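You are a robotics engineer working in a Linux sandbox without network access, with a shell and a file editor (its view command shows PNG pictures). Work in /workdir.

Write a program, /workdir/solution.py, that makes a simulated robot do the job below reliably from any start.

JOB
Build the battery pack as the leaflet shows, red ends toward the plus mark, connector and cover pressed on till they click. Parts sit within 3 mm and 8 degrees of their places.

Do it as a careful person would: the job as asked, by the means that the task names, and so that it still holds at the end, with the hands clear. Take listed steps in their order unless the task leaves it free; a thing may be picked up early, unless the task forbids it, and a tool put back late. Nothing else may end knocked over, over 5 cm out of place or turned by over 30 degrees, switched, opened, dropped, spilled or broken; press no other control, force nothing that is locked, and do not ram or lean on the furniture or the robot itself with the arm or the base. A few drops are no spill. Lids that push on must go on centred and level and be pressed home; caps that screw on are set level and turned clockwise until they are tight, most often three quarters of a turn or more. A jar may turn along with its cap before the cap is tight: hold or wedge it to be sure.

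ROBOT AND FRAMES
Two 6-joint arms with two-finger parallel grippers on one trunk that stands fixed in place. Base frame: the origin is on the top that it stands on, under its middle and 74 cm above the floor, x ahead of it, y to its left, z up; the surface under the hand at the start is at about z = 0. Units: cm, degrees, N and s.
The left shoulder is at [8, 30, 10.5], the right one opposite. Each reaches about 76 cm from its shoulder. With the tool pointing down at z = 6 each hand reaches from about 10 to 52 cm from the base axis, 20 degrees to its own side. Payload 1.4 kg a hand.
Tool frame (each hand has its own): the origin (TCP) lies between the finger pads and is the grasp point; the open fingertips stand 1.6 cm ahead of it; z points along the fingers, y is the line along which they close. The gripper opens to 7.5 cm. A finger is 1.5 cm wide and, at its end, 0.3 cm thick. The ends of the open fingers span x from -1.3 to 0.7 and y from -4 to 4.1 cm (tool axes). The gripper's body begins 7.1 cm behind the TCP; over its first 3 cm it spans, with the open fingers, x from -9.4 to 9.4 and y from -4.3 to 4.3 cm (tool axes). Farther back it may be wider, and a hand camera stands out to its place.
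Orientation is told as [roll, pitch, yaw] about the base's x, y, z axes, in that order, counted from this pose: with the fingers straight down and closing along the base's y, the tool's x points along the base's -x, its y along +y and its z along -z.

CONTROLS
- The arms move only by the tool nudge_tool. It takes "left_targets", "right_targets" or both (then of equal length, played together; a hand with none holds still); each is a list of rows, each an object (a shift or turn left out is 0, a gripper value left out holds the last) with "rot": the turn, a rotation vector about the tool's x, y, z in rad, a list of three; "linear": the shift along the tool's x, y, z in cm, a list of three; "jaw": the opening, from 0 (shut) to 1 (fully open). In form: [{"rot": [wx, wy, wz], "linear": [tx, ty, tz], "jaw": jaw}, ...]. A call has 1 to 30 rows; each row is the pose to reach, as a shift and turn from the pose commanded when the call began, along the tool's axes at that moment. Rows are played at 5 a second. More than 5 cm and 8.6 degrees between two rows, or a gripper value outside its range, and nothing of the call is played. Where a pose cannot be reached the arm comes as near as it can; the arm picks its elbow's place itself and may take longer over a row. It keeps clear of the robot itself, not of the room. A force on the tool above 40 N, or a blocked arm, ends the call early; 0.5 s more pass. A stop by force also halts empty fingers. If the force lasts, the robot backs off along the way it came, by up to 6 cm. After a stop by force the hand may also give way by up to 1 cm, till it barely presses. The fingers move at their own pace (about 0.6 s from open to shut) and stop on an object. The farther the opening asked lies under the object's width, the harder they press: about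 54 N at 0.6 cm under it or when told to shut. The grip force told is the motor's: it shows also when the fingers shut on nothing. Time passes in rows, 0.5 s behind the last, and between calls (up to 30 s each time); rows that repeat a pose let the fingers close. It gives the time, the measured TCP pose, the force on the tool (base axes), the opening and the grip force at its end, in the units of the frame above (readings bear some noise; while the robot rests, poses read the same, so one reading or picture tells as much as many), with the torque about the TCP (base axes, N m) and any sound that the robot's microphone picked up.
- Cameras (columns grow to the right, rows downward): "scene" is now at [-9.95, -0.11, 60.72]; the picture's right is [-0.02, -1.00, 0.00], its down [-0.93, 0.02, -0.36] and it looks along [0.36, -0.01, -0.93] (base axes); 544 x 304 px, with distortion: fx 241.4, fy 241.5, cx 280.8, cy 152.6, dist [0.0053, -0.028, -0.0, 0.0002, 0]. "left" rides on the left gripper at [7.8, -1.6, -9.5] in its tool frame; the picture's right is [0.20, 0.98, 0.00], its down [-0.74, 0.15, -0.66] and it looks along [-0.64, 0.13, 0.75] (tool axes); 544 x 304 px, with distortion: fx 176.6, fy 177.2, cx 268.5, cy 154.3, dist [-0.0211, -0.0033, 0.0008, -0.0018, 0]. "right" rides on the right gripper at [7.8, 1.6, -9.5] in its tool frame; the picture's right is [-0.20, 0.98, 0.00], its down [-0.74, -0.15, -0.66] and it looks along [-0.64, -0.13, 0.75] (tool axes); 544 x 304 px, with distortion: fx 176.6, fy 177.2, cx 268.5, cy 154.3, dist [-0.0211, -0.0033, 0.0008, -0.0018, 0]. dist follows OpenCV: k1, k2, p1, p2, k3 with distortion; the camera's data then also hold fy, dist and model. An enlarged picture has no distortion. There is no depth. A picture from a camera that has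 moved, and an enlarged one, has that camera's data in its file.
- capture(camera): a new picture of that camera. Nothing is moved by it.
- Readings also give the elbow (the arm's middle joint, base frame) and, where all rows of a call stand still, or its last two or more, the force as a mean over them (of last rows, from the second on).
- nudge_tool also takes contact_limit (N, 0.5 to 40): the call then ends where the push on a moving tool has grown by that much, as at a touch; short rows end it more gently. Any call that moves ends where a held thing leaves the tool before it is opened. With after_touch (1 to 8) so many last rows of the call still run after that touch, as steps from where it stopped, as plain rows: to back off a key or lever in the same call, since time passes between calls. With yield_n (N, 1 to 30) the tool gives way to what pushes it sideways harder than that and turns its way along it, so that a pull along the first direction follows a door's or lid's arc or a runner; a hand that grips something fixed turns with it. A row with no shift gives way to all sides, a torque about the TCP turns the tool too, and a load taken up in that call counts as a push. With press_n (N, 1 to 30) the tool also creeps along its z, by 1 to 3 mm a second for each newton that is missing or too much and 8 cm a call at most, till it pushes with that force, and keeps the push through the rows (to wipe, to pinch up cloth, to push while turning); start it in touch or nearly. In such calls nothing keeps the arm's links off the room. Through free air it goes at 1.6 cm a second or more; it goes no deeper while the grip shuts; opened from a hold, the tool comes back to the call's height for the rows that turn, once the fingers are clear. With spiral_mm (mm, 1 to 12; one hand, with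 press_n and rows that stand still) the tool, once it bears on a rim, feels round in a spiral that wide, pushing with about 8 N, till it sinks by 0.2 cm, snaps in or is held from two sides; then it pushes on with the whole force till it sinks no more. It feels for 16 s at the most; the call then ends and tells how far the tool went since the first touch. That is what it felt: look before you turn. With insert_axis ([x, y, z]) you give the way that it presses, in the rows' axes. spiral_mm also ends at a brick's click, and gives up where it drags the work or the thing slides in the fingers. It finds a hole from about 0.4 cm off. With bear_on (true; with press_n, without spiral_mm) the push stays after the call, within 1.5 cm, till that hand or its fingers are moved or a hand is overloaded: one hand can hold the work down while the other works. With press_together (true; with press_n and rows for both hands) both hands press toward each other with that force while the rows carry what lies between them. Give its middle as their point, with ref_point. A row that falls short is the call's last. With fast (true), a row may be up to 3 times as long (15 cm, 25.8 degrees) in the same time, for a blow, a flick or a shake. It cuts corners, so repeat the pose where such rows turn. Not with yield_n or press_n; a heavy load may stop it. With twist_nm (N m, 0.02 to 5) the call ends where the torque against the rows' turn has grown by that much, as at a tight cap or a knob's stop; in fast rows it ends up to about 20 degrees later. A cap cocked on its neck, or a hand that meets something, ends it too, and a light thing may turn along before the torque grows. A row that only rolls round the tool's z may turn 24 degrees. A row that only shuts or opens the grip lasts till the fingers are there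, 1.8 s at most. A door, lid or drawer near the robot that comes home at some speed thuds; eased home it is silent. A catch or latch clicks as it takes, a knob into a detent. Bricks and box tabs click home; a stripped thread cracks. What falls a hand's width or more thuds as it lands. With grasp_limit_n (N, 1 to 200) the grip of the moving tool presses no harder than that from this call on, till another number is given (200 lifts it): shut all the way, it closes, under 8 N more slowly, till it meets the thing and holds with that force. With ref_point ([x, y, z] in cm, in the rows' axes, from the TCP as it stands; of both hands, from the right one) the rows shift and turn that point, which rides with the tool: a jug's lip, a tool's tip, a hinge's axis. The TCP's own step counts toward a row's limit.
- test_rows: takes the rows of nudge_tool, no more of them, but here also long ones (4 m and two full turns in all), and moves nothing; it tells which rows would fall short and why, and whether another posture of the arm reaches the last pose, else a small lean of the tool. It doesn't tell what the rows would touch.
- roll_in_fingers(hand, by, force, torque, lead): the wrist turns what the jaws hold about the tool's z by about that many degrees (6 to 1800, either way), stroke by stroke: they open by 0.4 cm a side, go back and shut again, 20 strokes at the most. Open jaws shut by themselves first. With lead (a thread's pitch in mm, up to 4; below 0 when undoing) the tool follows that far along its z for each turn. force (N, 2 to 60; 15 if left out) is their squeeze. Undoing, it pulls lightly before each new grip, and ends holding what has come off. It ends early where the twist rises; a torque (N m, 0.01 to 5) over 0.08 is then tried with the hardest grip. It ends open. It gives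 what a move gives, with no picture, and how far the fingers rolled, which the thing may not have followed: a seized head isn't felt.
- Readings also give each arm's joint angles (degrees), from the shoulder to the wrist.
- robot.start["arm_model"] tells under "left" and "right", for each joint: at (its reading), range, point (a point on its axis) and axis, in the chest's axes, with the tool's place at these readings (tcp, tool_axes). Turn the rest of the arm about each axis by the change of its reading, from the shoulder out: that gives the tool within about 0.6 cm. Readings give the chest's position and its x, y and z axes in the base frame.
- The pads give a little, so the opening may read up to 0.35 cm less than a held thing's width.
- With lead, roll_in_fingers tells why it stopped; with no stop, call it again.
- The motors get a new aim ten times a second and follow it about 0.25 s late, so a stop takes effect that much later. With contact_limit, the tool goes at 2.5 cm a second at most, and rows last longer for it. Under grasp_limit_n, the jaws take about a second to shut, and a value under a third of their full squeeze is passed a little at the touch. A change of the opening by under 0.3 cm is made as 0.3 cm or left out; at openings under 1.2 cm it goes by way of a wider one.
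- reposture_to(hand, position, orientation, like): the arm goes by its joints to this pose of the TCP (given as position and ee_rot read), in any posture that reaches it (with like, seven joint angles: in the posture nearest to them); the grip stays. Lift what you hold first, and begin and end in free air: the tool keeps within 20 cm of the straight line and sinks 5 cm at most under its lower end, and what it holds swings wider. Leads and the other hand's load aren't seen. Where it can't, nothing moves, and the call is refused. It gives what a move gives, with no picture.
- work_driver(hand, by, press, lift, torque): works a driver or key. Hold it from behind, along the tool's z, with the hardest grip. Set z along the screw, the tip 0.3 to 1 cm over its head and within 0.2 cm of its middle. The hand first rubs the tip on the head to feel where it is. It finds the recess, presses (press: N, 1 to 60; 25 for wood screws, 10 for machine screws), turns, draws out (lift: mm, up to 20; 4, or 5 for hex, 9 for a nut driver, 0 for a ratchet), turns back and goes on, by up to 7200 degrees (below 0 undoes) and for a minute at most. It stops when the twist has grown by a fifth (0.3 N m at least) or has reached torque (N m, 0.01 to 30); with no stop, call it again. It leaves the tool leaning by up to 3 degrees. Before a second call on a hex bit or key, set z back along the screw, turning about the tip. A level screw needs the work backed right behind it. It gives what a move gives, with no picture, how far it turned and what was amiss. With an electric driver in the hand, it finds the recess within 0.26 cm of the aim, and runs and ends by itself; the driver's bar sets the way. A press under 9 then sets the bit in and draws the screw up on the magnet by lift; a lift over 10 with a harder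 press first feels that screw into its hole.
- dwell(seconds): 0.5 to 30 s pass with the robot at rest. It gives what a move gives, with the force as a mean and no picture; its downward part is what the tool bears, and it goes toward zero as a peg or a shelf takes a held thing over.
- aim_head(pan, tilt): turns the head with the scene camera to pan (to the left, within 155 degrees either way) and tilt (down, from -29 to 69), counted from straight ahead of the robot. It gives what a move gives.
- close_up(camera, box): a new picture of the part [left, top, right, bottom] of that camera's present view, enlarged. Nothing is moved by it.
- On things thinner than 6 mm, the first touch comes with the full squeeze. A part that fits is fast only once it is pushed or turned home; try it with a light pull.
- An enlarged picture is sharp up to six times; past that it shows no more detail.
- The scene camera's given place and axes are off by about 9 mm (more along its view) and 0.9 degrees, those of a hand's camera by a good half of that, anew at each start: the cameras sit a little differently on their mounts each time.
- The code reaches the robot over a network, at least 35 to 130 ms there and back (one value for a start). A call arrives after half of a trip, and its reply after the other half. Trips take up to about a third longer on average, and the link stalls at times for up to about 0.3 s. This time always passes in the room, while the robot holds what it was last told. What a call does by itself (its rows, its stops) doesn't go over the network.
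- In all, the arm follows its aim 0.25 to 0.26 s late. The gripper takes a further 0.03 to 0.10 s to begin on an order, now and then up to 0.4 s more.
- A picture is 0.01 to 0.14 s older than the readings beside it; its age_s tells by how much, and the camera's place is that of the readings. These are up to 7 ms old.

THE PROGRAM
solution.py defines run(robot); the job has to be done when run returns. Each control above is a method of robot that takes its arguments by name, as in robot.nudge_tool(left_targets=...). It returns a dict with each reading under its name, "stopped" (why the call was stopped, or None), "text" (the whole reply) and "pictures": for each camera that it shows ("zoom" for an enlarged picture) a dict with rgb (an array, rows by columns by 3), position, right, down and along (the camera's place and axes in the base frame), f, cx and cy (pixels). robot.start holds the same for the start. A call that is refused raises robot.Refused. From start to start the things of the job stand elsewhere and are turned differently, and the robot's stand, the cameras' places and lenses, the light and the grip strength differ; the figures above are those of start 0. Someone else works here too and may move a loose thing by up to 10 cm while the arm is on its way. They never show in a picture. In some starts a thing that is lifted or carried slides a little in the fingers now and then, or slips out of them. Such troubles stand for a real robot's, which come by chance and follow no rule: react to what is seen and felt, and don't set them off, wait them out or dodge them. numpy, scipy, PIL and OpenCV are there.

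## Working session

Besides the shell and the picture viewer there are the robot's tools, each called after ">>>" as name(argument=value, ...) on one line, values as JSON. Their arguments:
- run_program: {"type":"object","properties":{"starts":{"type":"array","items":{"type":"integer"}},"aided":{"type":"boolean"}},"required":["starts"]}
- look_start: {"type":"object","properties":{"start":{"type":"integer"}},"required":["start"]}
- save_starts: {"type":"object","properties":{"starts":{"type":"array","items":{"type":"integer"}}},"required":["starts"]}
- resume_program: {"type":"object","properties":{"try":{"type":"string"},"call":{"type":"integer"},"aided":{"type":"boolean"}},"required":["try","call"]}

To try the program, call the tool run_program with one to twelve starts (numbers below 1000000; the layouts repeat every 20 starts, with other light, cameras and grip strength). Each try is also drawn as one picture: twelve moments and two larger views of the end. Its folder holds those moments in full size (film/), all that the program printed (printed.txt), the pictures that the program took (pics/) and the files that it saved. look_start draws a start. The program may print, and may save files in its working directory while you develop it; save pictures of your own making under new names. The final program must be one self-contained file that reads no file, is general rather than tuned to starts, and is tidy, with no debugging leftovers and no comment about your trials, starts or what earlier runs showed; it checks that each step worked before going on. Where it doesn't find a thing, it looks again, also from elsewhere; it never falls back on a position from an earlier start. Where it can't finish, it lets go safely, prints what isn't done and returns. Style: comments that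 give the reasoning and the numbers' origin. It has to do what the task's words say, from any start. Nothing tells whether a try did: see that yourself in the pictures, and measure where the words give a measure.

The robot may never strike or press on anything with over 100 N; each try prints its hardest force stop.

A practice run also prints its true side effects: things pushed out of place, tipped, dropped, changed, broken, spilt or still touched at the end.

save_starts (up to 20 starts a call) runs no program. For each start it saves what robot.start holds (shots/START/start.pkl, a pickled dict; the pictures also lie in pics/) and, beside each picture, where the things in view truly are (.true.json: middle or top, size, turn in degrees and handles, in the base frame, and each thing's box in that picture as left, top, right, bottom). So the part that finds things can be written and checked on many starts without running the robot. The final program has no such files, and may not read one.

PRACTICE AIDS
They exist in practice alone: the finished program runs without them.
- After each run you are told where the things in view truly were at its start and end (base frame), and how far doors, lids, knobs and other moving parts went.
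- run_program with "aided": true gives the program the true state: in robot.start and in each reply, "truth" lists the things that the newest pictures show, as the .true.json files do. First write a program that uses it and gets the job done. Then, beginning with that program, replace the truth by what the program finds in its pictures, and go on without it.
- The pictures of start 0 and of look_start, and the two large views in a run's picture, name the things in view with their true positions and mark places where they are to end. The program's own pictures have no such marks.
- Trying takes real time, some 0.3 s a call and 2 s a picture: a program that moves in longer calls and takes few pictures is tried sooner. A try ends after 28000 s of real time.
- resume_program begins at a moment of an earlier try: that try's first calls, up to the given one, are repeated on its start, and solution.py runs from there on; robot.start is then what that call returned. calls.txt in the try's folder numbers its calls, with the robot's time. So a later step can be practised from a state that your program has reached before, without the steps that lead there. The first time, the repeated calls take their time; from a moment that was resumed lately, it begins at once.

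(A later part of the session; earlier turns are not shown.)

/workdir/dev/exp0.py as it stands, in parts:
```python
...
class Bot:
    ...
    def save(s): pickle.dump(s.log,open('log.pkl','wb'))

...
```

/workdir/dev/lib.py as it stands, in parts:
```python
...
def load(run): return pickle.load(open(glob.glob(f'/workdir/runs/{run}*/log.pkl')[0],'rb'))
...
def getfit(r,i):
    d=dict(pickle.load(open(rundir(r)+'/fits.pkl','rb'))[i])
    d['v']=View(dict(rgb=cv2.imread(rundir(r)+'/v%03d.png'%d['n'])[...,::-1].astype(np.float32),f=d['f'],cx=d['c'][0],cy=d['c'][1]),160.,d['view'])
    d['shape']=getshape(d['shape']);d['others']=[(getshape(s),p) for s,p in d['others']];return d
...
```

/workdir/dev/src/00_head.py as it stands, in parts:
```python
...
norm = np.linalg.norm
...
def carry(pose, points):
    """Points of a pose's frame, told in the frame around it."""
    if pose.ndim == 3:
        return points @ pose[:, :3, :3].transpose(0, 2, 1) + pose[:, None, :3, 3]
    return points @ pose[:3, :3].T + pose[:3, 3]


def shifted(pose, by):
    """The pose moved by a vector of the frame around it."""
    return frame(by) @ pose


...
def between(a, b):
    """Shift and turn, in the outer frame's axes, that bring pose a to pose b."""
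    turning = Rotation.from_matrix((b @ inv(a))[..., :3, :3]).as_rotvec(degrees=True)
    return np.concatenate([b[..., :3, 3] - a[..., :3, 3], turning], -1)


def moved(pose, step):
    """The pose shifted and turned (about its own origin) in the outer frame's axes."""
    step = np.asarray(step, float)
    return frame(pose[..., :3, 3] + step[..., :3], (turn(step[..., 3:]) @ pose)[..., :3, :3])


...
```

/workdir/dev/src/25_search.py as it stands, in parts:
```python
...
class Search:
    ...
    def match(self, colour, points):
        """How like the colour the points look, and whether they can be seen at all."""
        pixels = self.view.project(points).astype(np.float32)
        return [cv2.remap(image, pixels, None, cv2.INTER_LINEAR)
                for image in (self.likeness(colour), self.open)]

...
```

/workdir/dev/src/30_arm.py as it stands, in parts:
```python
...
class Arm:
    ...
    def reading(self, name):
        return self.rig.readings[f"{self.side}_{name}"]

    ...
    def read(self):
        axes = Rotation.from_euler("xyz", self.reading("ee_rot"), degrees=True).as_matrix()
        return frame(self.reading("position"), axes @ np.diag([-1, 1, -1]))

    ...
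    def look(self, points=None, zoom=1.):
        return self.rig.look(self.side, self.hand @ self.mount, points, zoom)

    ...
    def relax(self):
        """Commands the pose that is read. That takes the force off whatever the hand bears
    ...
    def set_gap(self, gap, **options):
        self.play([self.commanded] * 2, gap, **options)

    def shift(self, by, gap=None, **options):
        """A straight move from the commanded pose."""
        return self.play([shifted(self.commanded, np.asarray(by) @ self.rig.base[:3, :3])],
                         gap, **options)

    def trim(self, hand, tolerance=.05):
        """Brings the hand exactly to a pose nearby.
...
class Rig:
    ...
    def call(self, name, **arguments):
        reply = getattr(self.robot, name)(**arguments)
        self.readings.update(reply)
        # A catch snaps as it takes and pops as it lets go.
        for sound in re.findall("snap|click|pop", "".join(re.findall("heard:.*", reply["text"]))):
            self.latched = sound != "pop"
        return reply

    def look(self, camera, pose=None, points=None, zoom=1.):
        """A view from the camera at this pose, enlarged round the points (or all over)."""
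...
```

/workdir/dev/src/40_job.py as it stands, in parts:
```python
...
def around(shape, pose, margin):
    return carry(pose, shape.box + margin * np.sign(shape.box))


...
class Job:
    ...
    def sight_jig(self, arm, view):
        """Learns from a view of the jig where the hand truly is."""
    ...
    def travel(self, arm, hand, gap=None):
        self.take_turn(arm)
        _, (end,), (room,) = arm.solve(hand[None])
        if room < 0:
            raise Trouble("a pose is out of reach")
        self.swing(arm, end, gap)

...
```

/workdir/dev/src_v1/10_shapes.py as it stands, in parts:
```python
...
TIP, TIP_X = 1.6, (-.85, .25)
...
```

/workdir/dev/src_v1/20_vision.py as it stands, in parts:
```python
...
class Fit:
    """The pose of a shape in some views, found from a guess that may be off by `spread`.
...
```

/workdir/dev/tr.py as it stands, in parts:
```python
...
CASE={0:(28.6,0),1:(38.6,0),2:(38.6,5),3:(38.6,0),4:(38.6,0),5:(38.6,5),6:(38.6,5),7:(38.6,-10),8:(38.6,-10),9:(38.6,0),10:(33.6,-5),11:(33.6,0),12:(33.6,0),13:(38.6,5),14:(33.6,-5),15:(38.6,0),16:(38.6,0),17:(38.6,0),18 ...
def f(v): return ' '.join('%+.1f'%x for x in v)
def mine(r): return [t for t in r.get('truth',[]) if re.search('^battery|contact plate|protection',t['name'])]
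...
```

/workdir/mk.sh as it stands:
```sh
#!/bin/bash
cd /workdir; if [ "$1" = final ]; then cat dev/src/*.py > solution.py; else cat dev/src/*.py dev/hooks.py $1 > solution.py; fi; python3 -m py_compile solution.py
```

```bash
cd /workdir; cat > dev/pr.py <<'E'
"press summary: pr.py run"
import sys,glob,re,pickle,numpy as np
exec(open('/workdir/dev/tr.py').read().split('def table')[0].split('\n',1)[1])
for d in sorted(glob.glob('/workdir/runs/%s*'%sys.argv[1])):
    out=[];C=pickle.load(open(d+'/calls.pkl','rb'));c=CASE[int(d.split('start')[1])%20];J=np.array([c[0]-.35,c[1],0])
    for T in re.split(r'\n(?=\[\d+\] seated)',open(d+'/notes.txt').read())[1:]:
        m=re.match(r'\[(\d+)\] seated (connector|cover) \[ *\S+ +\S+ +(\S+)',T)
        if not m: continue
        T=re.split(r'\] (?:plan|place|   miss)',T)[0]
        P=[(int(n),[float(x) for x in a.split()],[float(x) for x in b.split(',')]) for n,a,b in re.findall(r'\[(\d+)\]    press \[([^\]]*)\] \[([^\]]*)\]',T)]
        if not P: out.append('%s%s nopress z%s'%(m[2][:3],m[1],m[3]));continue
        t=[t for n,k,r in C[int(m[1])-3:int(m[1])] for t in mine(r) if m[2] in t['name']]
        k=int(np.argmax([p[2][2] for p in P]))
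        out.append('%s%s %s %.0fN [%s]%s'%(m[2][:3],m[1],'SNAP' if 'snap' in T else 'no',P[k][2][2],f(P[k][1][:3]),(' at(%s)'%f(t[-1]['centre']-J-(0,-12.35*(m[2]!='cover'),0)) if t and len(sys.argv)>2 else '')))
    print(d.split('start')[1],' | '.join(out))
E
python3 dev/pr.py 032; python3 dev/tr.py 032 2>&1 | cut -c1-190
```

```text
0 con475 SNAP 18N [-0.0 +0.1 -0.1] | cov513 SNAP 16N [-0.0 +0.0 -0.2]
1 con410 no 37N [-0.3 +0.3 -1.3] | con455 SNAP 16N [-0.1 +0.1 -0.4] | cov494 SNAP 17N [-0.0 +0.0 -0.0]
10 con428 no 36N [-0.2 +0.1 -0.5] | con463 SNAP 35N [-0.2 +0.2 -0.5] | cov516 SNAP 13N [+0.0 -0.0 -0.0]
12 con413 SNAP 16N [-0.1 -0.1 -0.3] | cov452 SNAP 18N [+0.1 -0.0 -0.2]
13 con530 no 36N [-0.4 +0.1 -0.8] | con573 no 36N [-0.4 +0.2 -0.7] | con616 no 37N [-0.2 +0.1 -0.8] | con834 SNAP 36N [-0.3 +0.1 -0.8] | cov879 nopress z1.02 | cov1049 nopress z0.94
15 con416 SNAP 16N [-0.0 +0.1 -0.3] | cov458 SNAP 13N [-0.0 -0.1 -0.3]
16 con431 no 35N [-0.2 +0.2 -1.2] | con475 no 37N [-0.3 +0.2 -1.2] | con515 SNAP 15N [-0.0 +0.2 -0.4] | cov554 SNAP 16N [-0.0 +0.1 -0.3]
19 
2 con435 no 35N [-0.3 +0.1 -1.2] | con478 no 35N [-0.2 +0.5 -1.1] | con522 SNAP 18N [-0.2 +0.1 -0.5] | cov564 SNAP 16N [+0.0 +0.1 -0.3]
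3 con492 SNAP 15N [-0.3 +0.1 -0.3] | cov543 SNAP 18N [-0.1 +0.1 -0.1]
6 con423 no 36N [-0.3 +0.2 -1.3] | con465 SNAP 17N [-0.0 +0.0 -0.4] | cov506 SNAP 16N [+0.0 +0.1 -0.2]
8 con554 SNAP 16N [+0.0 +0.1 -0.2] | cov613 SNAP 15N [-0.1 -0.1 -0.1]
== 032_start0 ['end t=789']
 41 l board   mv0.1 q0.28,0.66 snd1.16 held[-0.8 -0.5 +0.0 +0.0]>[-0.2 +0.1 +0.4 +0.0] qj0.69 x2 left0.65,0.69,0.01 end[-0.0 +0.1 +0.0]t0 seen z-0.04 
173 r white p mv0.0 q0.59,0.76 snd0.35 held[-0.3 +0.0 -0.4 +0.0]>[+0.0 +0.1 -0.3 +1.0] qj0.85 x2 left0.41 end[+0.0 +0.1 +0.0]t0 seen z0.08 
385 l cell    mv0.2 q0.69,0.79 snd0.31 held[+0.7 +0.0 -0.2 +0.0]>[+0.7 +0.0 -0.2 +0.0] qj x0 left end[-12.3 +2.5 +0.6]t0 seen z 
407 l cell    mv0.7 q0.46,0.57 snd-0.05 held[+0.5 -0.4 +0.0 +0.0]>[+0.3 +0.1 -0.2 -1.0] qj0.45 x2 left0.57 end[+0.0 -0.1 +0.0]t0 seen z0.02 
== 032_start1 ['end t=765']
365 l connect mv0.1 q0.72,0.80 snd0.05 held[-0.2 -0.0 +0.1 +1.0]>[-0.2 -0.0 +0.1 +1.0] qj x0 left end[+25.2 +11.3 +0.1]t1 seen z 
== 032_start10 ['end t=765']
129 l white p mv0.1 q0.35,0.60 snd0.55 held[+0.1 +0.0 -0.4 +1.0]>[+0.2 -0.0 -0.3 +0.0] qj0.73 x2 left0.32 end[+0.1 -0.0 +0.0]t0 seen z0.08 
160 r red pla mv0.1 q0.73,0.48 snd0.14 held[-0.1 +0.0 -0.1 +1.0]>[-0.1 +0.0 -0.1 +1.0] qj0.74 x2 left1.04,1.05,0.83,0.15 end[-0.1 +0.1 +0.0]t0 seen z0.03 
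397 r connect mv0.1 q0.88,0.89 snd0.12 held[+0.0 +0.1 -0.1 +0.0]>[+0.0 -0.1 +0.1 +3.0] qj0.53 x4 left0.27,0.17 end[+0.0 +0.0 +0.1]t0 seen z0.12 ['stopped in row 3 (right hand): the force on 
== 032_start12 ['end t=712']
== 032_start13 ['end t=2102']
 40 r board   mv0.1 q0.34,0.68 snd0.09 held[-0.6 +0.4 -0.1 +0.0]>[-0.3 +0.1 -0.4 +1.0] qj0.72 x2 left1.07,1.01,0.95,0.69,0.79,0.67,0.71,1.4,0.78 end[+0.1 +0.6 +0.5]t5 seen z-1.18 
204 r white p mv0.1 q0.44,0.58 snd0.15 held[+0.9 -0.1 -0.2 +1.0]>[+0.3 -0.2 -0.4 +1.0] qj0.63 x2 left0.24 end[+0.1 +0.0 +0.0]t0 seen z0.05 
239 r red pla mv0.1 q0.69,0.57 snd0.28 held[+0.2 -0.1 -0.3 +2.0]>[+0.2 -0.2 -0.3 +1.0] qj0.66 x2 left1.,1.02,1.06,1.03,1.24,0.37 end[+0.0 +0.1 +0.0]t0 seen z0.04 
492 r connect mv0.1 q0.75,0.57 snd0.2 held[-0.6 +0.2 -0.2 +0.0]>[-0.1 -0.0 +0.0 +3.0] qj0.47 x6 left0.8,0.48,0.26,0.23 end[-19.9 +14.1 -1.2]t0 seen z0.13 ["TROUBLE the connector doesn't go i
665 r connect mv0.2 q0.8,0.57 snd0.83 held[+0.2 +0.1 -0.8 +0.0]>[-0.2 +0.1 -0.3 +0.0] qj0.50 x2 left0.91,0.93,0.94,0.91,0.93,0.91,0.94,0.88,0.92,0.91,0.88 end[+0.0 -9.8 -1.2]t0 seen z ["TROU
853 l cover   mv0.0 q0.67,0.65 snd held[+0.1 +0.2 +0.1 +0.0]>[+0.1 +0.1 -0.7 +0.0] qj0.64 x4 left0.55,1.29,1.3,1.29,1.29,1.25,1.27,1.23,1.26,1.26,1.24,1.27 end[-21.9 +1.9 -2.1]t0 seen z1.02 
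1007 l cover   mv0.1 q0.64,0.64 snd held[-0.4 -0.0 -0.3 +0.0]>[-0.8 +0.0 -0.3 +1.0] qj0.68 x4 left0.7,0.62,0.6,1.14,1.16,1.12,1.17,1.14,1.14,1.14,1.16,1.15,1.12,1.15 end[+0.0 +0.8 +1.0]t1 se
== 032_start15 ['end t=675']
== 032_start16 ['end t=797']
407 r connect mv0.1 q0.84,0.75 snd-0.04 held[-0.1 -0.0 +0.0 +1.0]>[-0.1 -0.0 -0.0 +0.0] qj0.50 x6 left0.2,0.19,0.19 end[+0.0 +0.0 +0.1]t0 seen z0.1 ['stopped in row 3 (right hand): the force
== 032_start19 ['end t=601']
 42 l board   mv0.1 q0.17 snd held[]>[] qj x0 left end[-33.9 -8.0 -1.2]t0 seen z ["TROUBLE the board isn't where it was"]
 61 r board   mv0.1 q0.84 snd held[]>[] qj x0 left end[-33.9 -8.0 -1.2]t0 seen z ["TROUBLE the board isn't where it was", 'TROUBLE no board is to be seen', 'TROUBLE no board is to be seen', 
== 032_start2 ['end t=975']
389 r connect mv0.1 q0.8,0.73 snd-0.11 held[+0.2 -0.1 +0.1 +1.0]>[+0.2 -0.1 +0.1 +1.0] qj x0 left end[+33.2 -12.4 +0.0]t1 seen z 
408 r connect mv0.3 q0.83,0.87 snd0.31 held[-0.3 -0.0 -0.3 +0.0]>[+0.0 +0.0 +0.0 +0.0] qj0.51 x6 left0.12,0.24,0.13 end[+0.0 -0.1 +0.1]t0 seen z0.16 
== 032_start3 ['end t=824']
433 r connect mv0.0 q0.87,0.77 snd0.03 held[-0.2 +0.1 -0.0 +2.0]>[-0.1 +0.1 -0.2 +2.0] qj0.50 x2 left0.61,0.66,0.31 end[+0.0 +0.0 +0.1]t0 seen z0.16 
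== 032_start6 ['end t=710']
== 032_start8 ['end t=938']
363 r connect mv0.2 q0.73,0.76 snd0.42 held[+0.1 +0.1 -0.4 +1.0]>[+0.4 -0.1 -0.5 +1.0] qj0.51 x2 left0.99,1.02,1.02,1.,1.03,0.97,1.03,0.95,1.02,0.98,1.02 end[-19.9 +14.6 -1.2]t0 seen z ["TRO
564 r cover   mv0.1 q0.66,0.98 snd held[-0.2 -0.0 +0.0 +0.0]>[-0.2 -0.0 +0.0 +0.0] qj x0 left end[+35.9 -3.2 +0.0]t0 seen z 
```

```bash
cd /workdir; for s in 1 2 6 13 16; do echo -n "$s: "; grep -E "\]    press" runs/032_start$s/notes.txt | head -12 | sed -E 's/^\[([0-9]+)\].*, ([-0-9.]+)\]$/\1:\2/' | tr '\n' ' '; echo; done
cat > solution.py <<'E'
import numpy as np,re
from scipy.spatial.transform import Rotation
def run(robot):
    r=robot.start
    R=Rotation.from_euler('xyz',r['right_ee_rot'],degrees=True).as_matrix()@np.diag([-1,1,-1]);p0=np.array(r['right_position']);at=np.zeros(3)
    for g in [(0,-.25),(0,-.5),(0,-.75),(0,-1),(0,-.5),(0,0),(0,.3),(0,.6),(0,.9),(0,0),(.5,0),(1,0),(0,0),(-.5,0),(-1,0)]:
        g=np.array([*g,0.]);d=(g-at)@R;at=g
        r=robot.nudge_tool(right_targets=[{'linear':list(d/2)},{'linear':list(d)}])
        h=re.findall('heard:.*',r['text'])
        print(g[:2],(r['right_position']-p0).round(2),r['right_ee_rot'],r['right_wrist_force'],h)
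        if h: break
E
```

```text
1: 414:0.7 415:3.5 416:10.1 417:10.1 418:13.2 419:15.2 420:18.8 421:22.0 422:25.5 423:27.4 424:29.7 425:30.9 
2: 439:1.0 440:0.4 441:6.4 442:8.9 443:11.4 444:13.3 445:15.6 446:17.9 447:21.5 448:24.0 449:26.0 450:28.3 
6: 426:0.6 427:4.7 428:7.1 429:10.0 430:12.6 431:15.4 432:17.0 433:20.1 434:22.6 435:24.0 436:27.5 437:29.5 
13: 534:3.9 535:7.0 536:7.3 537:10.2 538:13.0 539:14.4 540:17.9 541:19.0 542:23.2 543:26.0 544:27.9 545:29.7 
16: 435:0.7 436:4.7 437:9.3 438:11.6 439:13.3 440:16.9 441:18.4 442:22.5 443:24.8 444:27.6 445:29.7 446:33.3 
```

>>> resume_program(try="runs/032_start1", call=420, aided=true)

```text
start 1: the program ran to its end; ended at 631 s after 15 calls; force stops 0; side effects: pack connector is still touched; picture: runs/033_start1/film.png
truly, at the start (base frame, cm): battery cell middle [25.9, 22.5, 1.5], turned 90.0 degrees; battery cell middle [25.9, 17.9, 1.5], turned 90.0 degrees; battery cell middle [25.9, 13.3, 1.5], turned 90.0 degrees; battery cell middle [25.9, 8.7, 1.5], turned 90.0 degrees; battery cell middle [25.9, 4.1, 1.5], turned 90.0 degrees; battery cell middle [25.9, -0.5, 1.5], turned 90.0 degrees; blue contact plate middle [25.9, -16.9, 1.4], turned -90.0 degrees; white contact plate middle [25.9, -22.1, 1.4], turned -90.0 degrees; red contact plate middle [25.9, -11.7, 1.4], turned -90.0 degrees; protection board middle [43.1, -19.0, 0.9], turned -109.0 degrees; battery connector middle [43.5, 13.5, 0.8], turned -179.0 degrees; battery cover middle [50.0, 9.8, 0.6], turned -92.0 degrees; lid hinge middle [38.9, 36.0, 1.4], turned 0.0 degrees; coin cell middle [31.4, 33.0, 1.0], turned -90.0 degrees; lid hinge middle [38.9, 41.0, 1.4], turned 0.0 degrees; port board middle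 [31.4, 38.5, 1.3], turned -90.0 degrees
truly, at the end (base frame, cm): battery cell middle [36.8, 7.0, 2.1], turned 0.0 degrees; battery cell middle [39.1, 7.0, 2.1], turned 180.0 degrees; battery cell middle [39.1, -0.1, 2.1], turned 180.0 degrees; battery cell middle [36.8, -7.2, 2.1], turned 0.0 degrees; battery cell middle [36.8, 0.0, 2.1], turned 0.0 degrees; battery cell middle [39.1, -7.1, 2.1], turned 180.0 degrees; blue contact plate middle [37.9, 10.7, 2.1], turned 90.0 degrees; white contact plate middle [37.8, 3.5, 2.1], turned -90.0 degrees; white contact plate middle [37.9, -3.6, 2.1], turned -90.0 degrees; red contact plate middle [37.8, -10.6, 2.1], turned -90.0 degrees; protection board middle [40.6, 0.0, 2.1], turned -90.0 degrees; battery connector middle [38.3, -12.3, 2.1], turned 90.0 degrees; battery cover middle [50.0, 9.8, 0.6], turned -92.0 degrees; memory stick middle [24.6, 50.0, 1.0], turned -90.0 degrees; processor middle [31.4, 51.8, 1.0], turned 0.0 degrees; memory stick middle [24.6, 39.8, 1.0], turned -90.0 degrees
[ 0.   -0.25] [ 0.02 -0.1   0.02] [4.5, -1.5, -3.6] [0.1, 0.2, 18.1] []
[ 0.  -0.5] [ 0.04 -0.22  0.03] [4.8, -1.5, -3.6] [-0.6, 0.7, 15.7] []
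[ 0.   -0.75] [ 0.04 -0.27  0.04] [5.4, -1.4, -3.6] [0.3, 0.7, 17.0] []
[ 0. -1.] [ 0.05 -0.3   0.03] [5.8, -1.2, -3.6] [0.0, 1.3, 16.6] []
[ 0.  -0.5] [-0.04 -0.08  0.03] [5.8, -1.1, -3.4] [-5.1, -1.8, 15.1] []
[0. 0.] [-0.03  0.02  0.01] [5.7, -0.8, -3.5] [-2.2, -3.5, 16.9] []
[0.  0.3] [-0.05  0.11  0.03] [5.1, -0.9, -3.6] [-2.9, -2.2, 16.3] []
[0.  0.6] [-0.06  0.15  0.03] [4.6, -0.9, -3.5] [-2.2, -3.4, 16.7] []
[0.  0.9] [-0.07  0.22  0.01] [3.9, -1.0, -3.5] [-1.7, -4.8, 17.3] []
[0. 0.] [ 0.02 -0.04  0.05] [4.2, -1.4, -3.6] [0.8, -1.0, 16.4] []
[0.5 0. ] [ 0.07 -0.05  0.03] [4.1, -0.8, -3.6] [-1.9, -1.1, 15.5] []
[1. 0.] [ 0.11 -0.1   0.  ] [3.9, 0.3, -3.7] [-3.7, -0.8, 16.3] []
[0. 0.] [-0.03  0.09  0.03] [4.7, -1.2, -3.4] [2.5, 0.4, 17.8] []
[-0.5  0. ] [-0.07  0.08  0.03] [5.1, -1.8, -3.4] [1.6, -0.2, 16.7] []
[-1.  0.] [-0.14  0.05  0.07] [5.6, -2.8, -3.5] [1.5, -0.7, 18.0] []
```

>>> resume_program(try="runs/032_start13", call=541, aided=true)

```text
start 13: the program ran to its end; ended at 749 s after 15 calls; force stops 0; side effects: pack connector is still touched; picture: runs/034_start13/film.png
truly, at the start (base frame, cm): battery cell middle [25.9, 27.5, 1.5], turned 90.0 degrees; battery cell middle [25.9, 22.9, 1.5], turned 90.0 degrees; battery cell middle [25.9, 18.3, 1.5], turned 90.0 degrees; battery cell middle [25.9, 13.7, 1.5], turned 90.0 degrees; battery cell middle [25.9, 9.1, 1.5], turned 90.0 degrees; battery cell middle [25.6, 2.6, 1.4], turned 86.0 degrees; white contact plate middle [25.9, -17.1, 1.4], turned -90.0 degrees; protection board middle [36.4, -21.8, 0.9], turned -100.0 degrees; battery connector middle [26.9, -28.6, 0.8], turned 124.0 degrees; battery cover middle [48.3, 15.2, 0.6], turned -89.0 degrees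; lid hinge middle [38.9, 41.0, 1.4], turned 0.0 degrees; coin cell middle [31.4, 38.0, 1.0], turned -90.0 degrees; port board middle [31.4, 43.5, 1.3], turned -90.0 degrees; lid hinge middle [38.9, 46.0, 1.4], turned 0.0 degrees; memory stick middle [24.6, 44.8, 1.0], turned -90.0 degrees; radio card middle [31.4, 50.0, 1.0], turned -90.0 degrees
truly, at the end (base frame, cm): battery cell middle [36.8, 5.0, 2.1], turned 0.0 degrees; battery cell middle [36.9, 12.0, 2.1], turned 180.0 degrees; battery cell middle [39.1, 12.2, 2.1], turned -180.0 degrees; battery cell middle [36.7, -2.2, 2.1], turned 0.0 degrees; battery cell middle [39.1, 5.0, 2.1], turned 0.0 degrees; battery cell middle [39.0, -2.0, 2.1], turned 180.0 degrees; blue contact plate middle [37.9, 15.6, 2.1], turned -90.0 degrees; white contact plate middle [37.8, 8.5, 2.1], turned -90.0 degrees; white contact plate middle [38.0, 1.5, 2.1], turned -90.0 degrees; red contact plate middle [37.9, -5.7, 2.1], turned -90.0 degrees; protection board middle [40.7, 5.6, 2.6], turned -91.0 degrees; battery connector middle [38.3, -7.3, 2.1], turned 89.0 degrees; battery cover middle [48.3, 15.2, 0.6], turned -89.0 degrees; memory stick middle [24.6, 55.0, 1.0], turned -90.0 degrees; memory stick middle [24.6, 44.8, 1.0], turned -90.0 degrees; radio card middle [31.4, 50.0, 1.0], turned -90.0 degrees
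[ 0.   -0.25] [ 0.05 -0.09  0.02] [4.5, 0.7, -2.3] [0.6, -1.1, 19.5] []
[ 0.  -0.5] [ 0.07 -0.14  0.02] [4.9, 0.6, -2.3] [0.2, 0.3, 19.4] []
[ 0.   -0.75] [ 0.11 -0.2  -0.01] [5.3, 0.6, -2.4] [-0.7, -1.0, 19.8] []
[ 0. -1.] [ 0.12 -0.24 -0.01] [5.7, 0.4, -2.4] [0.0, 0.1, 19.0] []
[ 0.  -0.5] [ 0.04 -0.11  0.01] [5.5, 0.7, -2.3] [-1.8, -1.1, 18.4] []
[0. 0.] [ 0.01 -0.02  0.  ] [5.3, 1.1, -2.3] [-1.3, -2.1, 18.8] []
[0.  0.3] [0.   0.01 0.01] [5.0, 1.3, -2.3] [-2.5, -3.5, 18.1] []
[0.  0.6] [-0.01  0.08  0.01] [4.4, 1.2, -2.2] [-1.7, -3.8, 17.9] []
[0.  0.9] [-0.03  0.13  0.02] [3.8, 1.2, -2.2] [-1.0, -4.8, 19.2] []
[0. 0.] [0. 0. 0.] [4.2, 0.5, -2.1] [1.0, -0.9, 20.3] []
[0.5 0. ] [ 0.08 -0.09  0.01] [4.0, 1.4, -2.4] [-3.1, -2.6, 18.1] []
[1. 0.] [ 0.18 -0.14  0.04] [3.9, 2.2, -2.4] [-2.3, -2.2, 17.5] []
[0. 0.] [0.02 0.01 0.03] [4.6, 1.1, -2.2] [-0.3, -0.6, 18.8] []
[-0.5  0. ] [-0.03 -0.01  0.02] [5.2, 0.2, -2.2] [0.8, -2.7, 19.4] []
[-1.  0.] [-0.09  0.01  0.03] [5.6, -0.6, -2.3] [4.1, -2.5, 19.6] []
```

```bash
cd /workdir; cat > solution.py <<'E'
import numpy as np,re,cv2
from scipy.spatial.transform import Rotation
def run(robot):
    def shot(n):
        r=robot.close_up(camera='right',box=[205,125,341,201]);cv2.imwrite(n+'.png',r['pictures']['zoom']['rgb'][...,::-1]);print([(t['centre'],t['tilt'],t.get('size')) for t in r['truth'] if 'connector' in t['name']])
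    shot('a')
    for i in range(4):
        r=robot.nudge_tool(right_targets=[{'linear':[0,0,.25*k]} for k in range(1,6)]);print(r['right_position'],r['right_ee_rot'],r['right_wrist_force'],re.findall('heard:.*',r['text']))
        shot('bcde'[i])
        if r['right_wrist_force'][2]>32: break
    r=robot.reposture_to(hand='right',position=r['right_position'],orientation=r['right_ee_rot'],like=r['right_joint angles'])
    robot.nudge_tool(right_targets=[{'linear':[0,0,-1.2]}]);shot('f')
E
```

```text
(no output)
```

>>> resume_program(try="runs/032_start1", call=420, aided=true)

```text
start 1: the program ran to its end; ended at 623 s after 10 calls; force stops 0; side effects: none; picture: runs/035_start1/film.png
truly, at the start (base frame, cm): battery cell middle [25.9, 22.5, 1.5], turned 90.0 degrees; battery cell middle [25.9, 17.9, 1.5], turned 90.0 degrees; battery cell middle [25.9, 13.3, 1.5], turned 90.0 degrees; battery cell middle [25.9, 8.7, 1.5], turned 90.0 degrees; battery cell middle [25.9, 4.1, 1.5], turned 90.0 degrees; battery cell middle [25.9, -0.5, 1.5], turned 90.0 degrees; blue contact plate middle [25.9, -16.9, 1.4], turned -90.0 degrees; white contact plate middle [25.9, -22.1, 1.4], turned -90.0 degrees; red contact plate middle [25.9, -11.7, 1.4], turned -90.0 degrees; protection board middle [43.1, -19.0, 0.9], turned -109.0 degrees; battery connector middle [43.5, 13.5, 0.8], turned -179.0 degrees; battery cover middle [50.0, 9.8, 0.6], turned -92.0 degrees; lid hinge middle [38.9, 36.0, 1.4], turned 0.0 degrees; coin cell middle [31.4, 33.0, 1.0], turned -90.0 degrees; lid hinge middle [38.9, 41.0, 1.4], turned 0.0 degrees; port board middle [31.4, 38.5, 1.3], turned -90.0 degrees
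truly, at the end (base frame, cm): battery cell middle [36.8, 7.0, 2.1], turned 0.0 degrees; battery cell middle [39.1, 7.0, 2.1], turned 180.0 degrees; battery cell middle [39.1, -0.1, 2.1], turned 180.0 degrees; battery cell middle [36.8, -7.2, 2.1], turned 0.0 degrees; battery cell middle [36.8, 0.0, 2.1], turned 0.0 degrees; battery cell middle [39.1, -7.1, 2.1], turned 180.0 degrees; blue contact plate middle [37.9, 10.7, 2.1], turned 90.0 degrees; white contact plate middle [37.8, 3.5, 2.1], turned -90.0 degrees; white contact plate middle [37.9, -3.6, 2.1], turned -90.0 degrees; red contact plate middle [37.8, -10.6, 2.1], turned -90.0 degrees; protection board middle [40.6, 0.0, 2.1], turned -90.0 degrees; battery connector middle [38.3, -12.3, 2.1], turned 90.0 degrees; battery cover middle [50.0, 9.8, 0.6], turned -92.0 degrees; memory stick middle [24.6, 50.0, 1.0], turned -90.0 degrees; processor middle [31.4, 51.8, 1.0], turned 0.0 degrees; memory stick middle [24.6, 39.8, 1.0], turned -90.0 degrees
[([38.3, -12.2, 2.1], 9, [1.2, 3.6, 1.6])]
[38.14, -11.63, 4.3] [4.7, -1.5, -3.5] [0.3, -1.0, 23.2] []
[([38.3, -12.2, 2.1], 9, [1.2, 3.6, 1.6])]
[37.98, -11.66, 4.09] [4.8, -1.4, -3.4] [-0.4, -2.5, 28.7] []
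[([38.3, -12.2, 2.1], 9, [1.2, 3.6, 1.6])]
[37.9, -11.69, 3.72] [5.1, -1.1, -3.5] [0.1, -2.9, 32.1] []
[([38.3, -12.3, 2.1], 9, [1.2, 3.6, 1.6])]
[([38.3, -12.3, 2.1], 0, [1.2, 3.6, 1.6])]
```

```bash
cd /workdir; python3 -c "
from PIL import Image
ims=[Image.open('runs/035_start1/%s.png'%n) for n in 'adf'];w,h=ims[0].size
W=Image.new('RGB',(w*2,h*2))
for i,m in enumerate(ims): W.paste(m,(i%2*w,i//2*h))
W.resize((1000,int(1000*h/w))).save('/tmp/o.png')"
```

```text
(no output)
```

View /tmp/o.png

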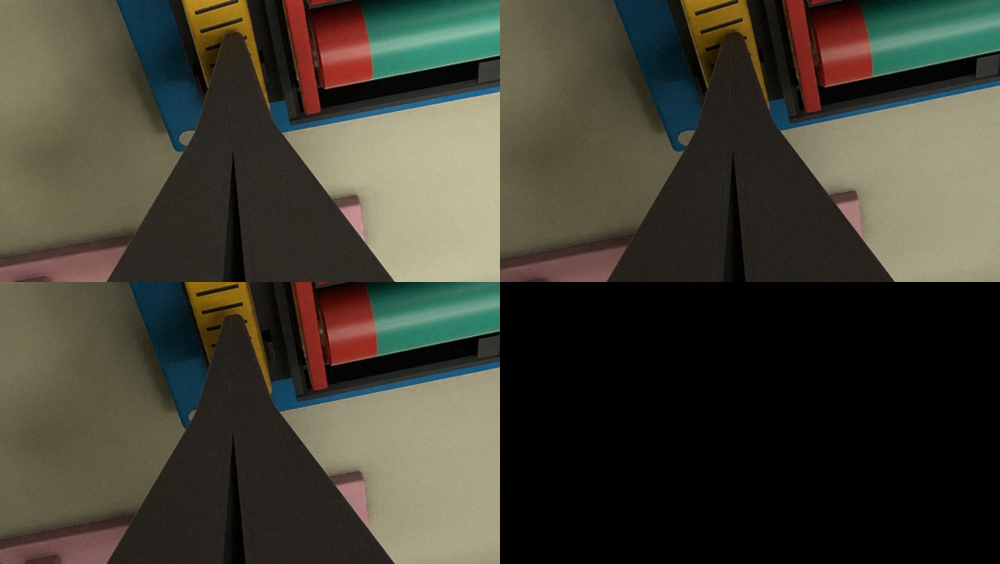

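```bash
cd /workdir; cat res.sh; cat > /tmp/x.py <<'E'
def press_home(self, arm, part, hand):
    top = carry(part.pose, part.kind.shape.high * Z)
    for yaw,gap in ((0,0),(0,.3),(0,.5),(90,0)):
        h = moved(hand,(0,0,0,0,0,yaw))
        h = shifted(h, top - carry(h, np.array([np.mean(TIP_X), 0, TIP])))
        self.travel(arm, shifted(h, 2.5 * Z), 2);arm.set_gap(gap)
        if yaw: self.sight_jig(arm,arm.look(around(part.kind.shape,part.pose,0),2.))
        for hold in (0,1):
            out=[]
            for dy in (-.3,-.15,0,.15,.3):
                arm.trim(shifted(h, (0,dy,.7)), .05);h0=arm.hand
                for _ in range(12):
                    if arm.reading("wrist_force")[2] > 10: break
                    arm.shift(-.6 * Z-hold*between(h0,arm.hand)[:3]*(1,1,0), longest=(.25, 8))
                r=self.rig.call('close_up',camera=arm.side,box=[205,105,341,181]);t=[t for t in r['truth'] if 'connector' in t['name']][0]
                out.append('t%d y%.1f d%+.2f F%.0f'%(t['tilt'],t['centre'][1],between(h0,arm.hand)[1],arm.reading("wrist_force")[2]))
                arm.relax();arm.shift(.9*Z)
                if self.rig.latched: print(out,'latched');raise SystemExit
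            print(yaw,arm.gap,hold,' | '.join(out))
    raise SystemExit
Job.press_home=press_home
E
./res.sh 032_start1 383 /tmp/x.py; tail -c 300 solution.py
```

```text
#!/bin/bash
cd /workdir; d=$(basename $(ls -d runs/$1* | tail -1)); echo "_RESUME=('$d',$2)" > /tmp/res.py; [ -n "$3" ] && cat $3 >> /tmp/res.py; ./mk.sh /tmp/res.py; echo $d
032_start19
(t['tilt'],t['centre'][1],between(h0,arm.hand)[1],arm.reading("wrist_force")[2]))
                arm.relax();arm.shift(.9*Z)
                if self.rig.latched: print(out,'latched');raise SystemExit
            print(yaw,arm.gap,hold,' | '.join(out))
    raise SystemExit
Job.press_home=press_home
```

```bash
cd /workdir; cat > res.sh <<'E'
#!/bin/bash
cd /workdir; d=$1; echo "_RESUME=('$d',$2)" > /tmp/res.py; [ -n "$3" ] && cat $3 >> /tmp/res.py; ./mk.sh /tmp/res.py; echo $d
E
sed -i 's/raise SystemExit/raise RuntimeError/' /tmp/x.py; ./res.sh 032_start1 383 /tmp/x.py
```

```text
032_start1
```

>>> resume_program(try="runs/032_start1", call=383, aided=true)

```text
start 1: the program ran to its end; ended at 1047 s after 494 calls; force stops 0; side effects: none; picture: runs/036_start1/film.png
truly, at the start (base frame, cm): battery cell middle [25.9, 22.5, 1.5], turned 90.0 degrees; battery cell middle [25.9, 17.9, 1.5], turned 90.0 degrees; battery cell middle [25.9, 13.3, 1.5], turned 90.0 degrees; battery cell middle [25.9, 8.7, 1.5], turned 90.0 degrees; battery cell middle [25.9, 4.1, 1.5], turned 90.0 degrees; battery cell middle [25.9, -0.5, 1.5], turned 90.0 degrees; blue contact plate middle [25.9, -16.9, 1.4], turned -90.0 degrees; white contact plate middle [25.9, -22.1, 1.4], turned -90.0 degrees; red contact plate middle [25.9, -11.7, 1.4], turned -90.0 degrees; protection board middle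 [43.1, -19.0, 0.9], turned -109.0 degrees; battery connector middle [43.5, 13.5, 0.8], turned -179.0 degrees; battery cover middle [50.0, 9.8, 0.6], turned -92.0 degrees; lid hinge middle [38.9, 36.0, 1.4], turned 0.0 degrees; coin cell middle [31.4, 33.0, 1.0], turned -90.0 degrees; lid hinge middle [38.9, 41.0, 1.4], turned 0.0 degrees; port board middle [31.4, 38.5, 1.3], turned -90.0 degrees
truly, at the end (base frame, cm): battery cell middle [36.8, 7.0, 2.1], turned 0.0 degrees; battery cell middle [39.1, 7.0, 2.1], turned 180.0 degrees; battery cell middle [39.1, -0.1, 2.1], turned 180.0 degrees; battery cell middle [36.8, -7.2, 2.1], turned 0.0 degrees; battery cell middle [36.8, 0.0, 2.1], turned 0.0 degrees; battery cell middle [39.1, -7.1, 2.1], turned 180.0 degrees; red contact plate middle [37.8, -10.6, 2.1], turned -90.0 degrees; protection board middle [40.6, 0.0, 2.1], turned -90.0 degrees; battery connector middle [38.3, -12.4, 2.1], turned 91.0 degrees; battery cover middle [50.0, 9.8, 0.6], turned -92.0 degrees; memory stick middle [24.6, 50.0, 1.0], turned -90.0 degrees; processor middle [31.4, 51.8, 1.0], turned 0.0 degrees; memory stick middle [24.6, 39.8, 1.0], turned -90.0 degrees; radio card middle [31.4, 45.0, 1.0], turned -90.0 degrees; port board middle [31.4, 38.5, 1.3], turned -90.0 degrees; speaker middle [38.9, 52.5, 1.4], turned -90.0 degrees
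0 0.0 0 t4 y-12.4 d-0.08 F12 | t1 y-12.3 d+0.17 F12 | t1 y-12.3 d+0.05 F12 | t3 y-12.3 d+0.10 F10 | t7 y-12.3 d+0.13 F14
0 0.0 1 t2 y-12.4 d-0.00 F12 | t2 y-12.3 d+0.03 F11 | t1 y-12.3 d-0.01 F10 | t3 y-12.3 d+0.01 F11 | t7 y-12.3 d+0.08 F10
0 0.22 0 t3 y-12.4 d-0.06 F12 | t2 y-12.3 d+0.07 F13 | t1 y-12.3 d+0.11 F11 | t1 y-12.3 d+0.06 F12 | t1 y-12.3 d+0.05 F11
0 0.22 1 t3 y-12.3 d-0.01 F11 | t2 y-12.3 d+0.07 F10 | t1 y-12.3 d+0.03 F11 | t1 y-12.3 d-0.02 F11 | t2 y-12.3 d-0.03 F12
0 0.61 0 t1 y-12.3 d-0.06 F10 | t1 y-12.3 d+0.01 F12 | t2 y-12.3 d+0.08 F13 | t1 y-12.3 d+0.11 F10 | t1 y-12.3 d-0.01 F12
0 0.61 1 t2 y-12.3 d+0.01 F11 | t2 y-12.3 d+0.00 F14 | t1 y-12.3 d+0.02 F11 | t1 y-12.3 d+0.02 F12 | t2 y-12.3 d+0.05 F12
90 0.0 0 t3 y-12.3 d+0.10 F11 | t4 y-12.4 d-0.03 F11 | t2 y-12.4 d+0.12 F11 | t2 y-12.4 d+0.09 F10 | t1 y-12.4 d+0.03 F10
90 0.0 1 t2 y-12.4 d-0.02 F11 | t2 y-12.4 d-0.01 F13 | t2 y-12.4 d+0.07 F11 | t2 y-12.4 d-0.01 F13 | t1 y-12.4 d+0.03 F12
RuntimeError()
```

```bash
cd /workdir; python3 dev/tr.py 032 all > /tmp/all.txt; python3 - <<'E'
import re,numpy as np
rows=[];st=None
for l in open('/tmp/all.txt'):
    if l.startswith('=='): st=int(re.search(r'start(\d+)',l)[1]);continue
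    m=re.match(r' *(\d+) (\w) (.{7}) mv\S+ q\S+ snd(\S+) held\[([^\]]+)\]>\[([^\]]+)\] qj\d',l)
    if m: rows.append((st,m[3],float(m[4]),*map(float,m[5].split()[:3]),*map(float,m[6].split()[:3]),m[2],int(m[1])))
for k in ('board',' p','cell','conn'):
    A=np.array([r[2:9] for r in rows if k in r[1]]);print(k,len(A),'mean',A.mean(0).round(2),'sd',A.std(0).round(2),'slope z~snd',np.polyfit(A[:,0],A[:,6],1).round(2),'corr',np.corrcoef(A[:,0],A[:,6])[0,1].round(2))
for s in sorted({r[0] for r in rows}): print(s,' '.join('%s%s%+.1f/%+.1f'%(r[9],r[1][0],r[2],r[8]) for r in rows if r[0]==s))
E
```

```text
board 11 mean [ 0.09 -0.14 -0.04  0.08 -0.05  0.02 -0.04] sd [0.38 0.32 0.23 0.16 0.13 0.08 0.18] slope z~snd [ 0.27 -0.06] corr 0.57
 p 44 mean [ 0.13  0.06  0.03 -0.1   0.02 -0.03 -0.06] sd [0.22 0.21 0.1  0.2  0.09 0.08 0.13] slope z~snd [-0.18 -0.03] corr -0.31
cell 66 mean [ 0.2  -0.03  0.03 -0.11  0.    0.05  0.  ] sd [0.17 0.17 0.13 0.17 0.09 0.07 0.11] slope z~snd [-0.19  0.04] corr -0.3
conn 14 mean [ 0.21 -0.06  0.09 -0.19  0.02 -0.01 -0.1 ] sd [0.23 0.25 0.06 0.22 0.16 0.06 0.16] slope z~snd [-0.37 -0.02] corr -0.52
0 lb+1.2/+0.4 rb+0.1/-0.3 rw+0.1/-0.2 rw+0.3/-0.3 rr+0.1/-0.2 rc+0.4/-0.1 rc+0.2/-0.2 rc+0.4/-0.0 rc+0.4/-0.2 rc+0.5/-0.1 lc-0.1/-0.2 rc+0.1/-0.1
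1 rb-0.2/-0.0 rb-0.0/-0.1 rw-0.1/-0.0 rw-0.0/+0.1 rr-0.0/+0.0 rc+0.1/+0.1 rc+0.2/+0.2 lc+0.1/-0.0 lc+0.2/+0.0 rc+0.2/+0.1 lc+0.2/-0.0 rc+0.2/-0.1
2 rb-0.1/-0.1 lb+0.2/+0.1 lw+0.1/+0.1 rw-0.2/+0.0 rr-0.1/+0.1 lc-0.1/+0.0 lc-0.1/+0.1 lc+0.0/+0.1 rc+0.1/+0.0 lc+0.1/+0.1 lc+0.0/+0.0 rc+0.3/+0.0
3 rb-0.0/-0.1 lb+0.5/+0.0 lw+0.4/-0.1 rw-0.0/-0.1 rr+0.1/-0.1 rc+0.2/-0.1 lc-0.1/-0.0 lc+0.1/-0.1 lc+0.2/-0.0 rc+0.5/-0.2 lc+0.0/-0.0 rc+0.0/-0.2
6 rb+0.0/+0.1 lb+0.1/-0.1 lw+0.2/-0.0 rw+0.1/+0.1 rr+0.0/+0.0 rc+0.2/+0.1 rc+0.1/+0.2 lc-0.0/-0.0 lc+0.1/-0.0 lc+0.2/-0.1 rc+0.1/+0.0 rc+0.0/+0.1
8 rb+0.1/-0.1 rb+0.1/-0.0 rw+0.1/-0.1 rw+0.2/-0.1 rr+0.2/-0.1 rc+0.4/-0.1 rc+0.2/+0.1 rc+0.3/+0.0 rc+0.2/+0.0 rc+0.2/+0.0 rc+0.5/+0.0 rc+0.4/-0.5 rc+0.4/-0.0
10 rb+0.2/-0.1 rb+0.1/-0.1 rw+0.2/-0.1 lw+0.6/-0.3 rr+0.1/-0.1 rc+0.2/-0.1 rc+0.3/+0.0 lc+0.3/-0.2 lc+0.4/-0.2 rc+0.4/-0.1 rc+0.4/-0.1 rc+0.1/+0.1
12 rb-0.3/+0.0 rb-0.2/+0.0 rw-0.1/+0.1 rw-0.2/-0.0 rr-0.2/+0.1 rc+0.4/+0.2 rc+0.1/+0.1 rc+0.3/+0.0 rc+0.3/-0.0 lc+0.1/+0.0 rc+0.4/+0.1 lc+0.3/-0.1
13 rb+0.1/-0.4 lb+0.8/+0.1 lw+0.2/-0.0 rw+0.1/-0.4 rr+0.3/-0.3 lc-0.1/+0.1 lc+0.1/+0.1 lc+0.1/+0.0 lc+0.0/+0.1 rc+0.5/-0.3 lc+0.1/+0.1 rc+0.2/+0.0 rc+0.8/-0.3 rc+0.2/-0.3
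15 rb-0.1/+0.0 lb+0.5/-0.1 lw+0.4/-0.1 rw-0.1/+0.1 rr-0.1/-0.0 rc+0.1/+0.1 lc+0.1/+0.0 lc-0.1/+0.0 lc+0.1/+0.1 rc+0.4/+0.0 rc+0.5/+0.1 rc-0.1/-0.0
16 rb+0.3/-0.1 lb+0.5/-0.1 lw+0.3/-0.0 rw+0.0/+0.1 rr+0.0/-0.1 rc+0.2/+0.0 lc+0.0/+0.0 lc+0.2/-0.1 lc+0.1/+0.2 rc+0.3/+0.1 rc+0.6/+0.1 rc-0.0/-0.0
```

```bash
cd /workdir; cat > /tmp/q.py <<'E'
exec(open('/workdir/dev/lib.py').read())
import re
for s,n0 in ((8,363),(13,665),(13,204),(13,40),(10,129),(0,173),(0,41),(1,383),(6,394),(15,388)):
    d='runs/032_start%d'%s;C=pickle.load(open(d+'/calls.pkl','rb'));T=open(d+'/notes.txt').read()
    n,v=next((int(a),b) for a,b in re.findall(r'\[(\d+)\]    sound (\S+)',T) if int(a)>n0)
    side=C[n-1][1]['hand'];z=lambda i:C[i][2][side+'_position'][2];F=lambda i:C[i][2][side+'_wrist_force'][2]
    m=next(i for i in range(n,n+12) if C[i][1].get(side+'_targets',[{}])[0].get('jaw')==0)
    print(s,n0,side,'snd',v,'cmd %.2f'%norm(C[n-2][1][side+'_targets'][-1]['linear']),'moved %.2f'%(z(n-2)-z(n-3)),'F %.1f>%.1f>%.1f'%(F(n-3),F(n-2),F(n-1)),'relax %.2f'%(z(n-1)-z(n-2)),'grasp %.2f shut %.2f'%(z(m-1)-z(n-1),z(m)-z(m-1)))
print()
# free in-hand fit against the truth
rows=[]
for s in (0,1,2,3,6,8,10,12,13,15,16):
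    d='runs/032_start%d'%s;C=pickle.load(open(d+'/calls.pkl','rb'));Fs=pickle.load(open(d+'/fits.pkl','rb'));c=CASE[s];J=np.array([c[0]-.35,c[1],0])
    for a,b in zip(Fs,Fs[1:]):
        if a['by']=='sight_load' and a['spread'][2]==.3:
            t=[t for t in C[a['n']-1][2]['truth'] if a['shape'].split()[-1] in t['name'] and norm(t['centre']-J-b['pose'][:3,3])<1.2]
            if t: rows.append((a['shape'].split()[-1],s,(t[0]['centre']-J-b['pose'][:3,3])[2],(a['pose']-b['pose'])[2,3]))
for k in ('board','plate','cell','connector','cover'):
    A=np.array([r[2:] for r in rows if r[0]==k]);print(k,len(A),'true-fixed sd %.2f'%A[:,0].std(),'free-fixed mean %.2f sd %.2f'%(A[:,1].mean(),A[:,1].std()),'corr %.2f'%np.corrcoef(A.T)[0,1],'resid',(A[:,0]-A[:,1]).mean().round(2),(A[:,0]-A[:,1]).std().round(2))
E
python3 /tmp/q.py
```

```text
8 363 right snd 0.42 cmd 2.86 moved -1.84 F 0.3>8.1>-0.4 relax 0.10 grasp 0.62 shut 0.00
13 665 right snd 0.83 cmd 2.81 moved -1.37 F -0.2>7.1>-0.2 relax 0.10 grasp 0.91 shut -0.02
13 204 right snd 0.15 cmd 2.92 moved -2.13 F 1.2>9.9>-0.5 relax 0.05 grasp 1.04 shut -0.01
13 40 right snd 0.09 cmd 2.92 moved -2.18 F 0.8>7.3>0.3 relax 0.04 grasp 1.23 shut -0.03
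10 129 left snd 0.55 cmd 3.03 moved -1.84 F 0.8>5.8>-0.6 relax 0.08 grasp 1.00 shut 0.01
0 173 right snd 0.35 cmd 2.63 moved -1.67 F 0.2>8.6>-0.6 relax 0.09 grasp 1.12 shut 0.01
0 41 left snd 1.16 cmd 2.95 moved -1.12 F -0.9>2.4>1.4 relax 0.05 grasp 0.02 shut -0.12
1 383 right snd 0.25 cmd 2.81 moved -1.95 F 0.9>5.9>-0.1 relax 0.09 grasp 0.93 shut 0.00
6 394 right snd 0.01 cmd 2.75 moved -2.10 F 0.7>5.9>0.9 relax 0.08 grasp 0.83 shut 0.05
15 388 right snd -0.13 cmd 2.85 moved -2.35 F -0.3>3.7>-0.5 relax 0.08 grasp 0.97 shut 0.00

board 22 true-fixed sd 0.17 free-fixed mean -0.17 sd 0.40 corr 0.25 resid 0.13 0.4
plate 90 true-fixed sd 0.12 free-fixed mean 0.15 sd 0.19 corr -0.09 resid -0.2 0.23
cell 135 true-fixed sd 0.11 free-fixed mean 0.02 sd 0.17 corr 0.05 resid -0.03 0.19
connector 47 true-fixed sd 0.15 free-fixed mean -0.09 sd 0.08 corr 0.25 resid -0.01 0.15
cover 29 true-fixed sd 0.23 free-fixed mean -0.11 sd 0.22 corr 0.92 resid 0.05 0.09
```

```bash
cd /workdir; cat > /tmp/q.py <<'E'
exec(open('/workdir/dev/lib.py').read())
rows=[]
for s in map(int,sys.argv[1:]):
    d='032_start%d'%s;C=pickle.load(open('runs/'+d+'/calls.pkl','rb'));Fs=pickle.load(open('runs/'+d+'/fits.pkl','rb'));c=CASE[s];J=np.array([c[0]-.35,c[1],0])
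    for i,a in enumerate(Fs):
        if a['by']=='inspect':
            g=getfit(d,i);t=[t for t in C[a['n']-1][2]['truth'] if a['shape'].split()[-1] in t['name'] and norm(t['centre']-J-a['guess'][:3,3])<1.8]
            F=lambda sp,re=(16,6,3):Fit(g['shape'],a['guess'],[g['v']],g['others'],sp,a['guess'],re)
            f0=F((.05,.01,.05,.03,.3,.3),(4,2.5));f1=F((.3,.01,.3,.03,3,.03))
            rows.append((a['shape'].split()[-1],s,i,(t[0]['centre']-J-a['guess'][:3,3])[2] if t else 9,f0.quality,f1.quality,f1.step[0],f1.step[2],f1.step[4],a['q'],(a['pose']-a['guess'])[2,3]))
pickle.dump(rows,open('/tmp/r%s.pkl'%sys.argv[1],'wb'))
E
export OMP_NUM_THREADS=1; python3 /tmp/q.py 0 1 2 3 6 8 & python3 /tmp/q.py 10 12 13 15 16; wait; python3 - <<'E'
import pickle,numpy as np
np.set_printoptions(precision=2,suppress=True,linewidth=200)
R=pickle.load(open('/tmp/r0.pkl','rb'))+pickle.load(open('/tmp/r10.pkl','rb'))
print('      truez q_tight q_free x z pitch q_old z_old')
for k in ('board','plate','cell','connector','cover'):
    A=np.array([r[3:] for r in R if r[0]==k and r[3]<.25]);print(k,len(A));print('  min',A.min(0));print('  max',A.max(0));print('  min tight/free',(A[:,1]/A[:,2]).min().round(2))
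for r in R:
    if r[3]>=.25: print(r[:3],np.array(r[3:]))
E
```

```text
      truez q_tight q_free x z pitch q_old z_old
board 10
  min [ 0.    0.42  0.22 -0.21 -0.05 -0.95  0.47 -0.06]
  max [0.   0.79 0.8  0.1  0.13 9.76 0.82 0.11]
  min tight/free 0.89
plate 44
  min [ 0.    0.51  0.51 -0.12 -0.23 -2.43  0.51 -0.23]
  max [0.   1.   1.   0.1  0.11 2.73 1.   0.11]
  min tight/free 0.94
cell 66
  min [ 0.    0.22  0.2  -0.61 -0.23 -2.01  0.21 -0.25]
  max [0.   0.94 0.84 0.2  0.16 1.88 0.88 0.16]
  min tight/free 0.7
connector 21
  min [ 0.1   0.9   0.91 -0.05  0.03 -0.6   0.9   0.06]
  max [0.1  0.94 0.95 0.07 0.14 0.83 0.95 0.18]
  min tight/free 0.99
cover 10
  min [ 0.2   0.79  0.8  -0.03  0.08 -0.37  0.79  0.06]
  max [0.2  1.   1.   0.18 0.18 0.44 0.99 0.23]
  min tight/free 0.84
('board', 13, 97) [ 0.5   0.25  0.31 -0.64 -1.14 -0.66  0.28 -1.18]
('cover', 13, 324) [0.6  0.5  0.71 0.05 0.58 2.21 0.7  1.02]
('cover', 13, 348) [0.6  0.52 0.69 0.01 0.56 2.04 0.68 0.94]
```

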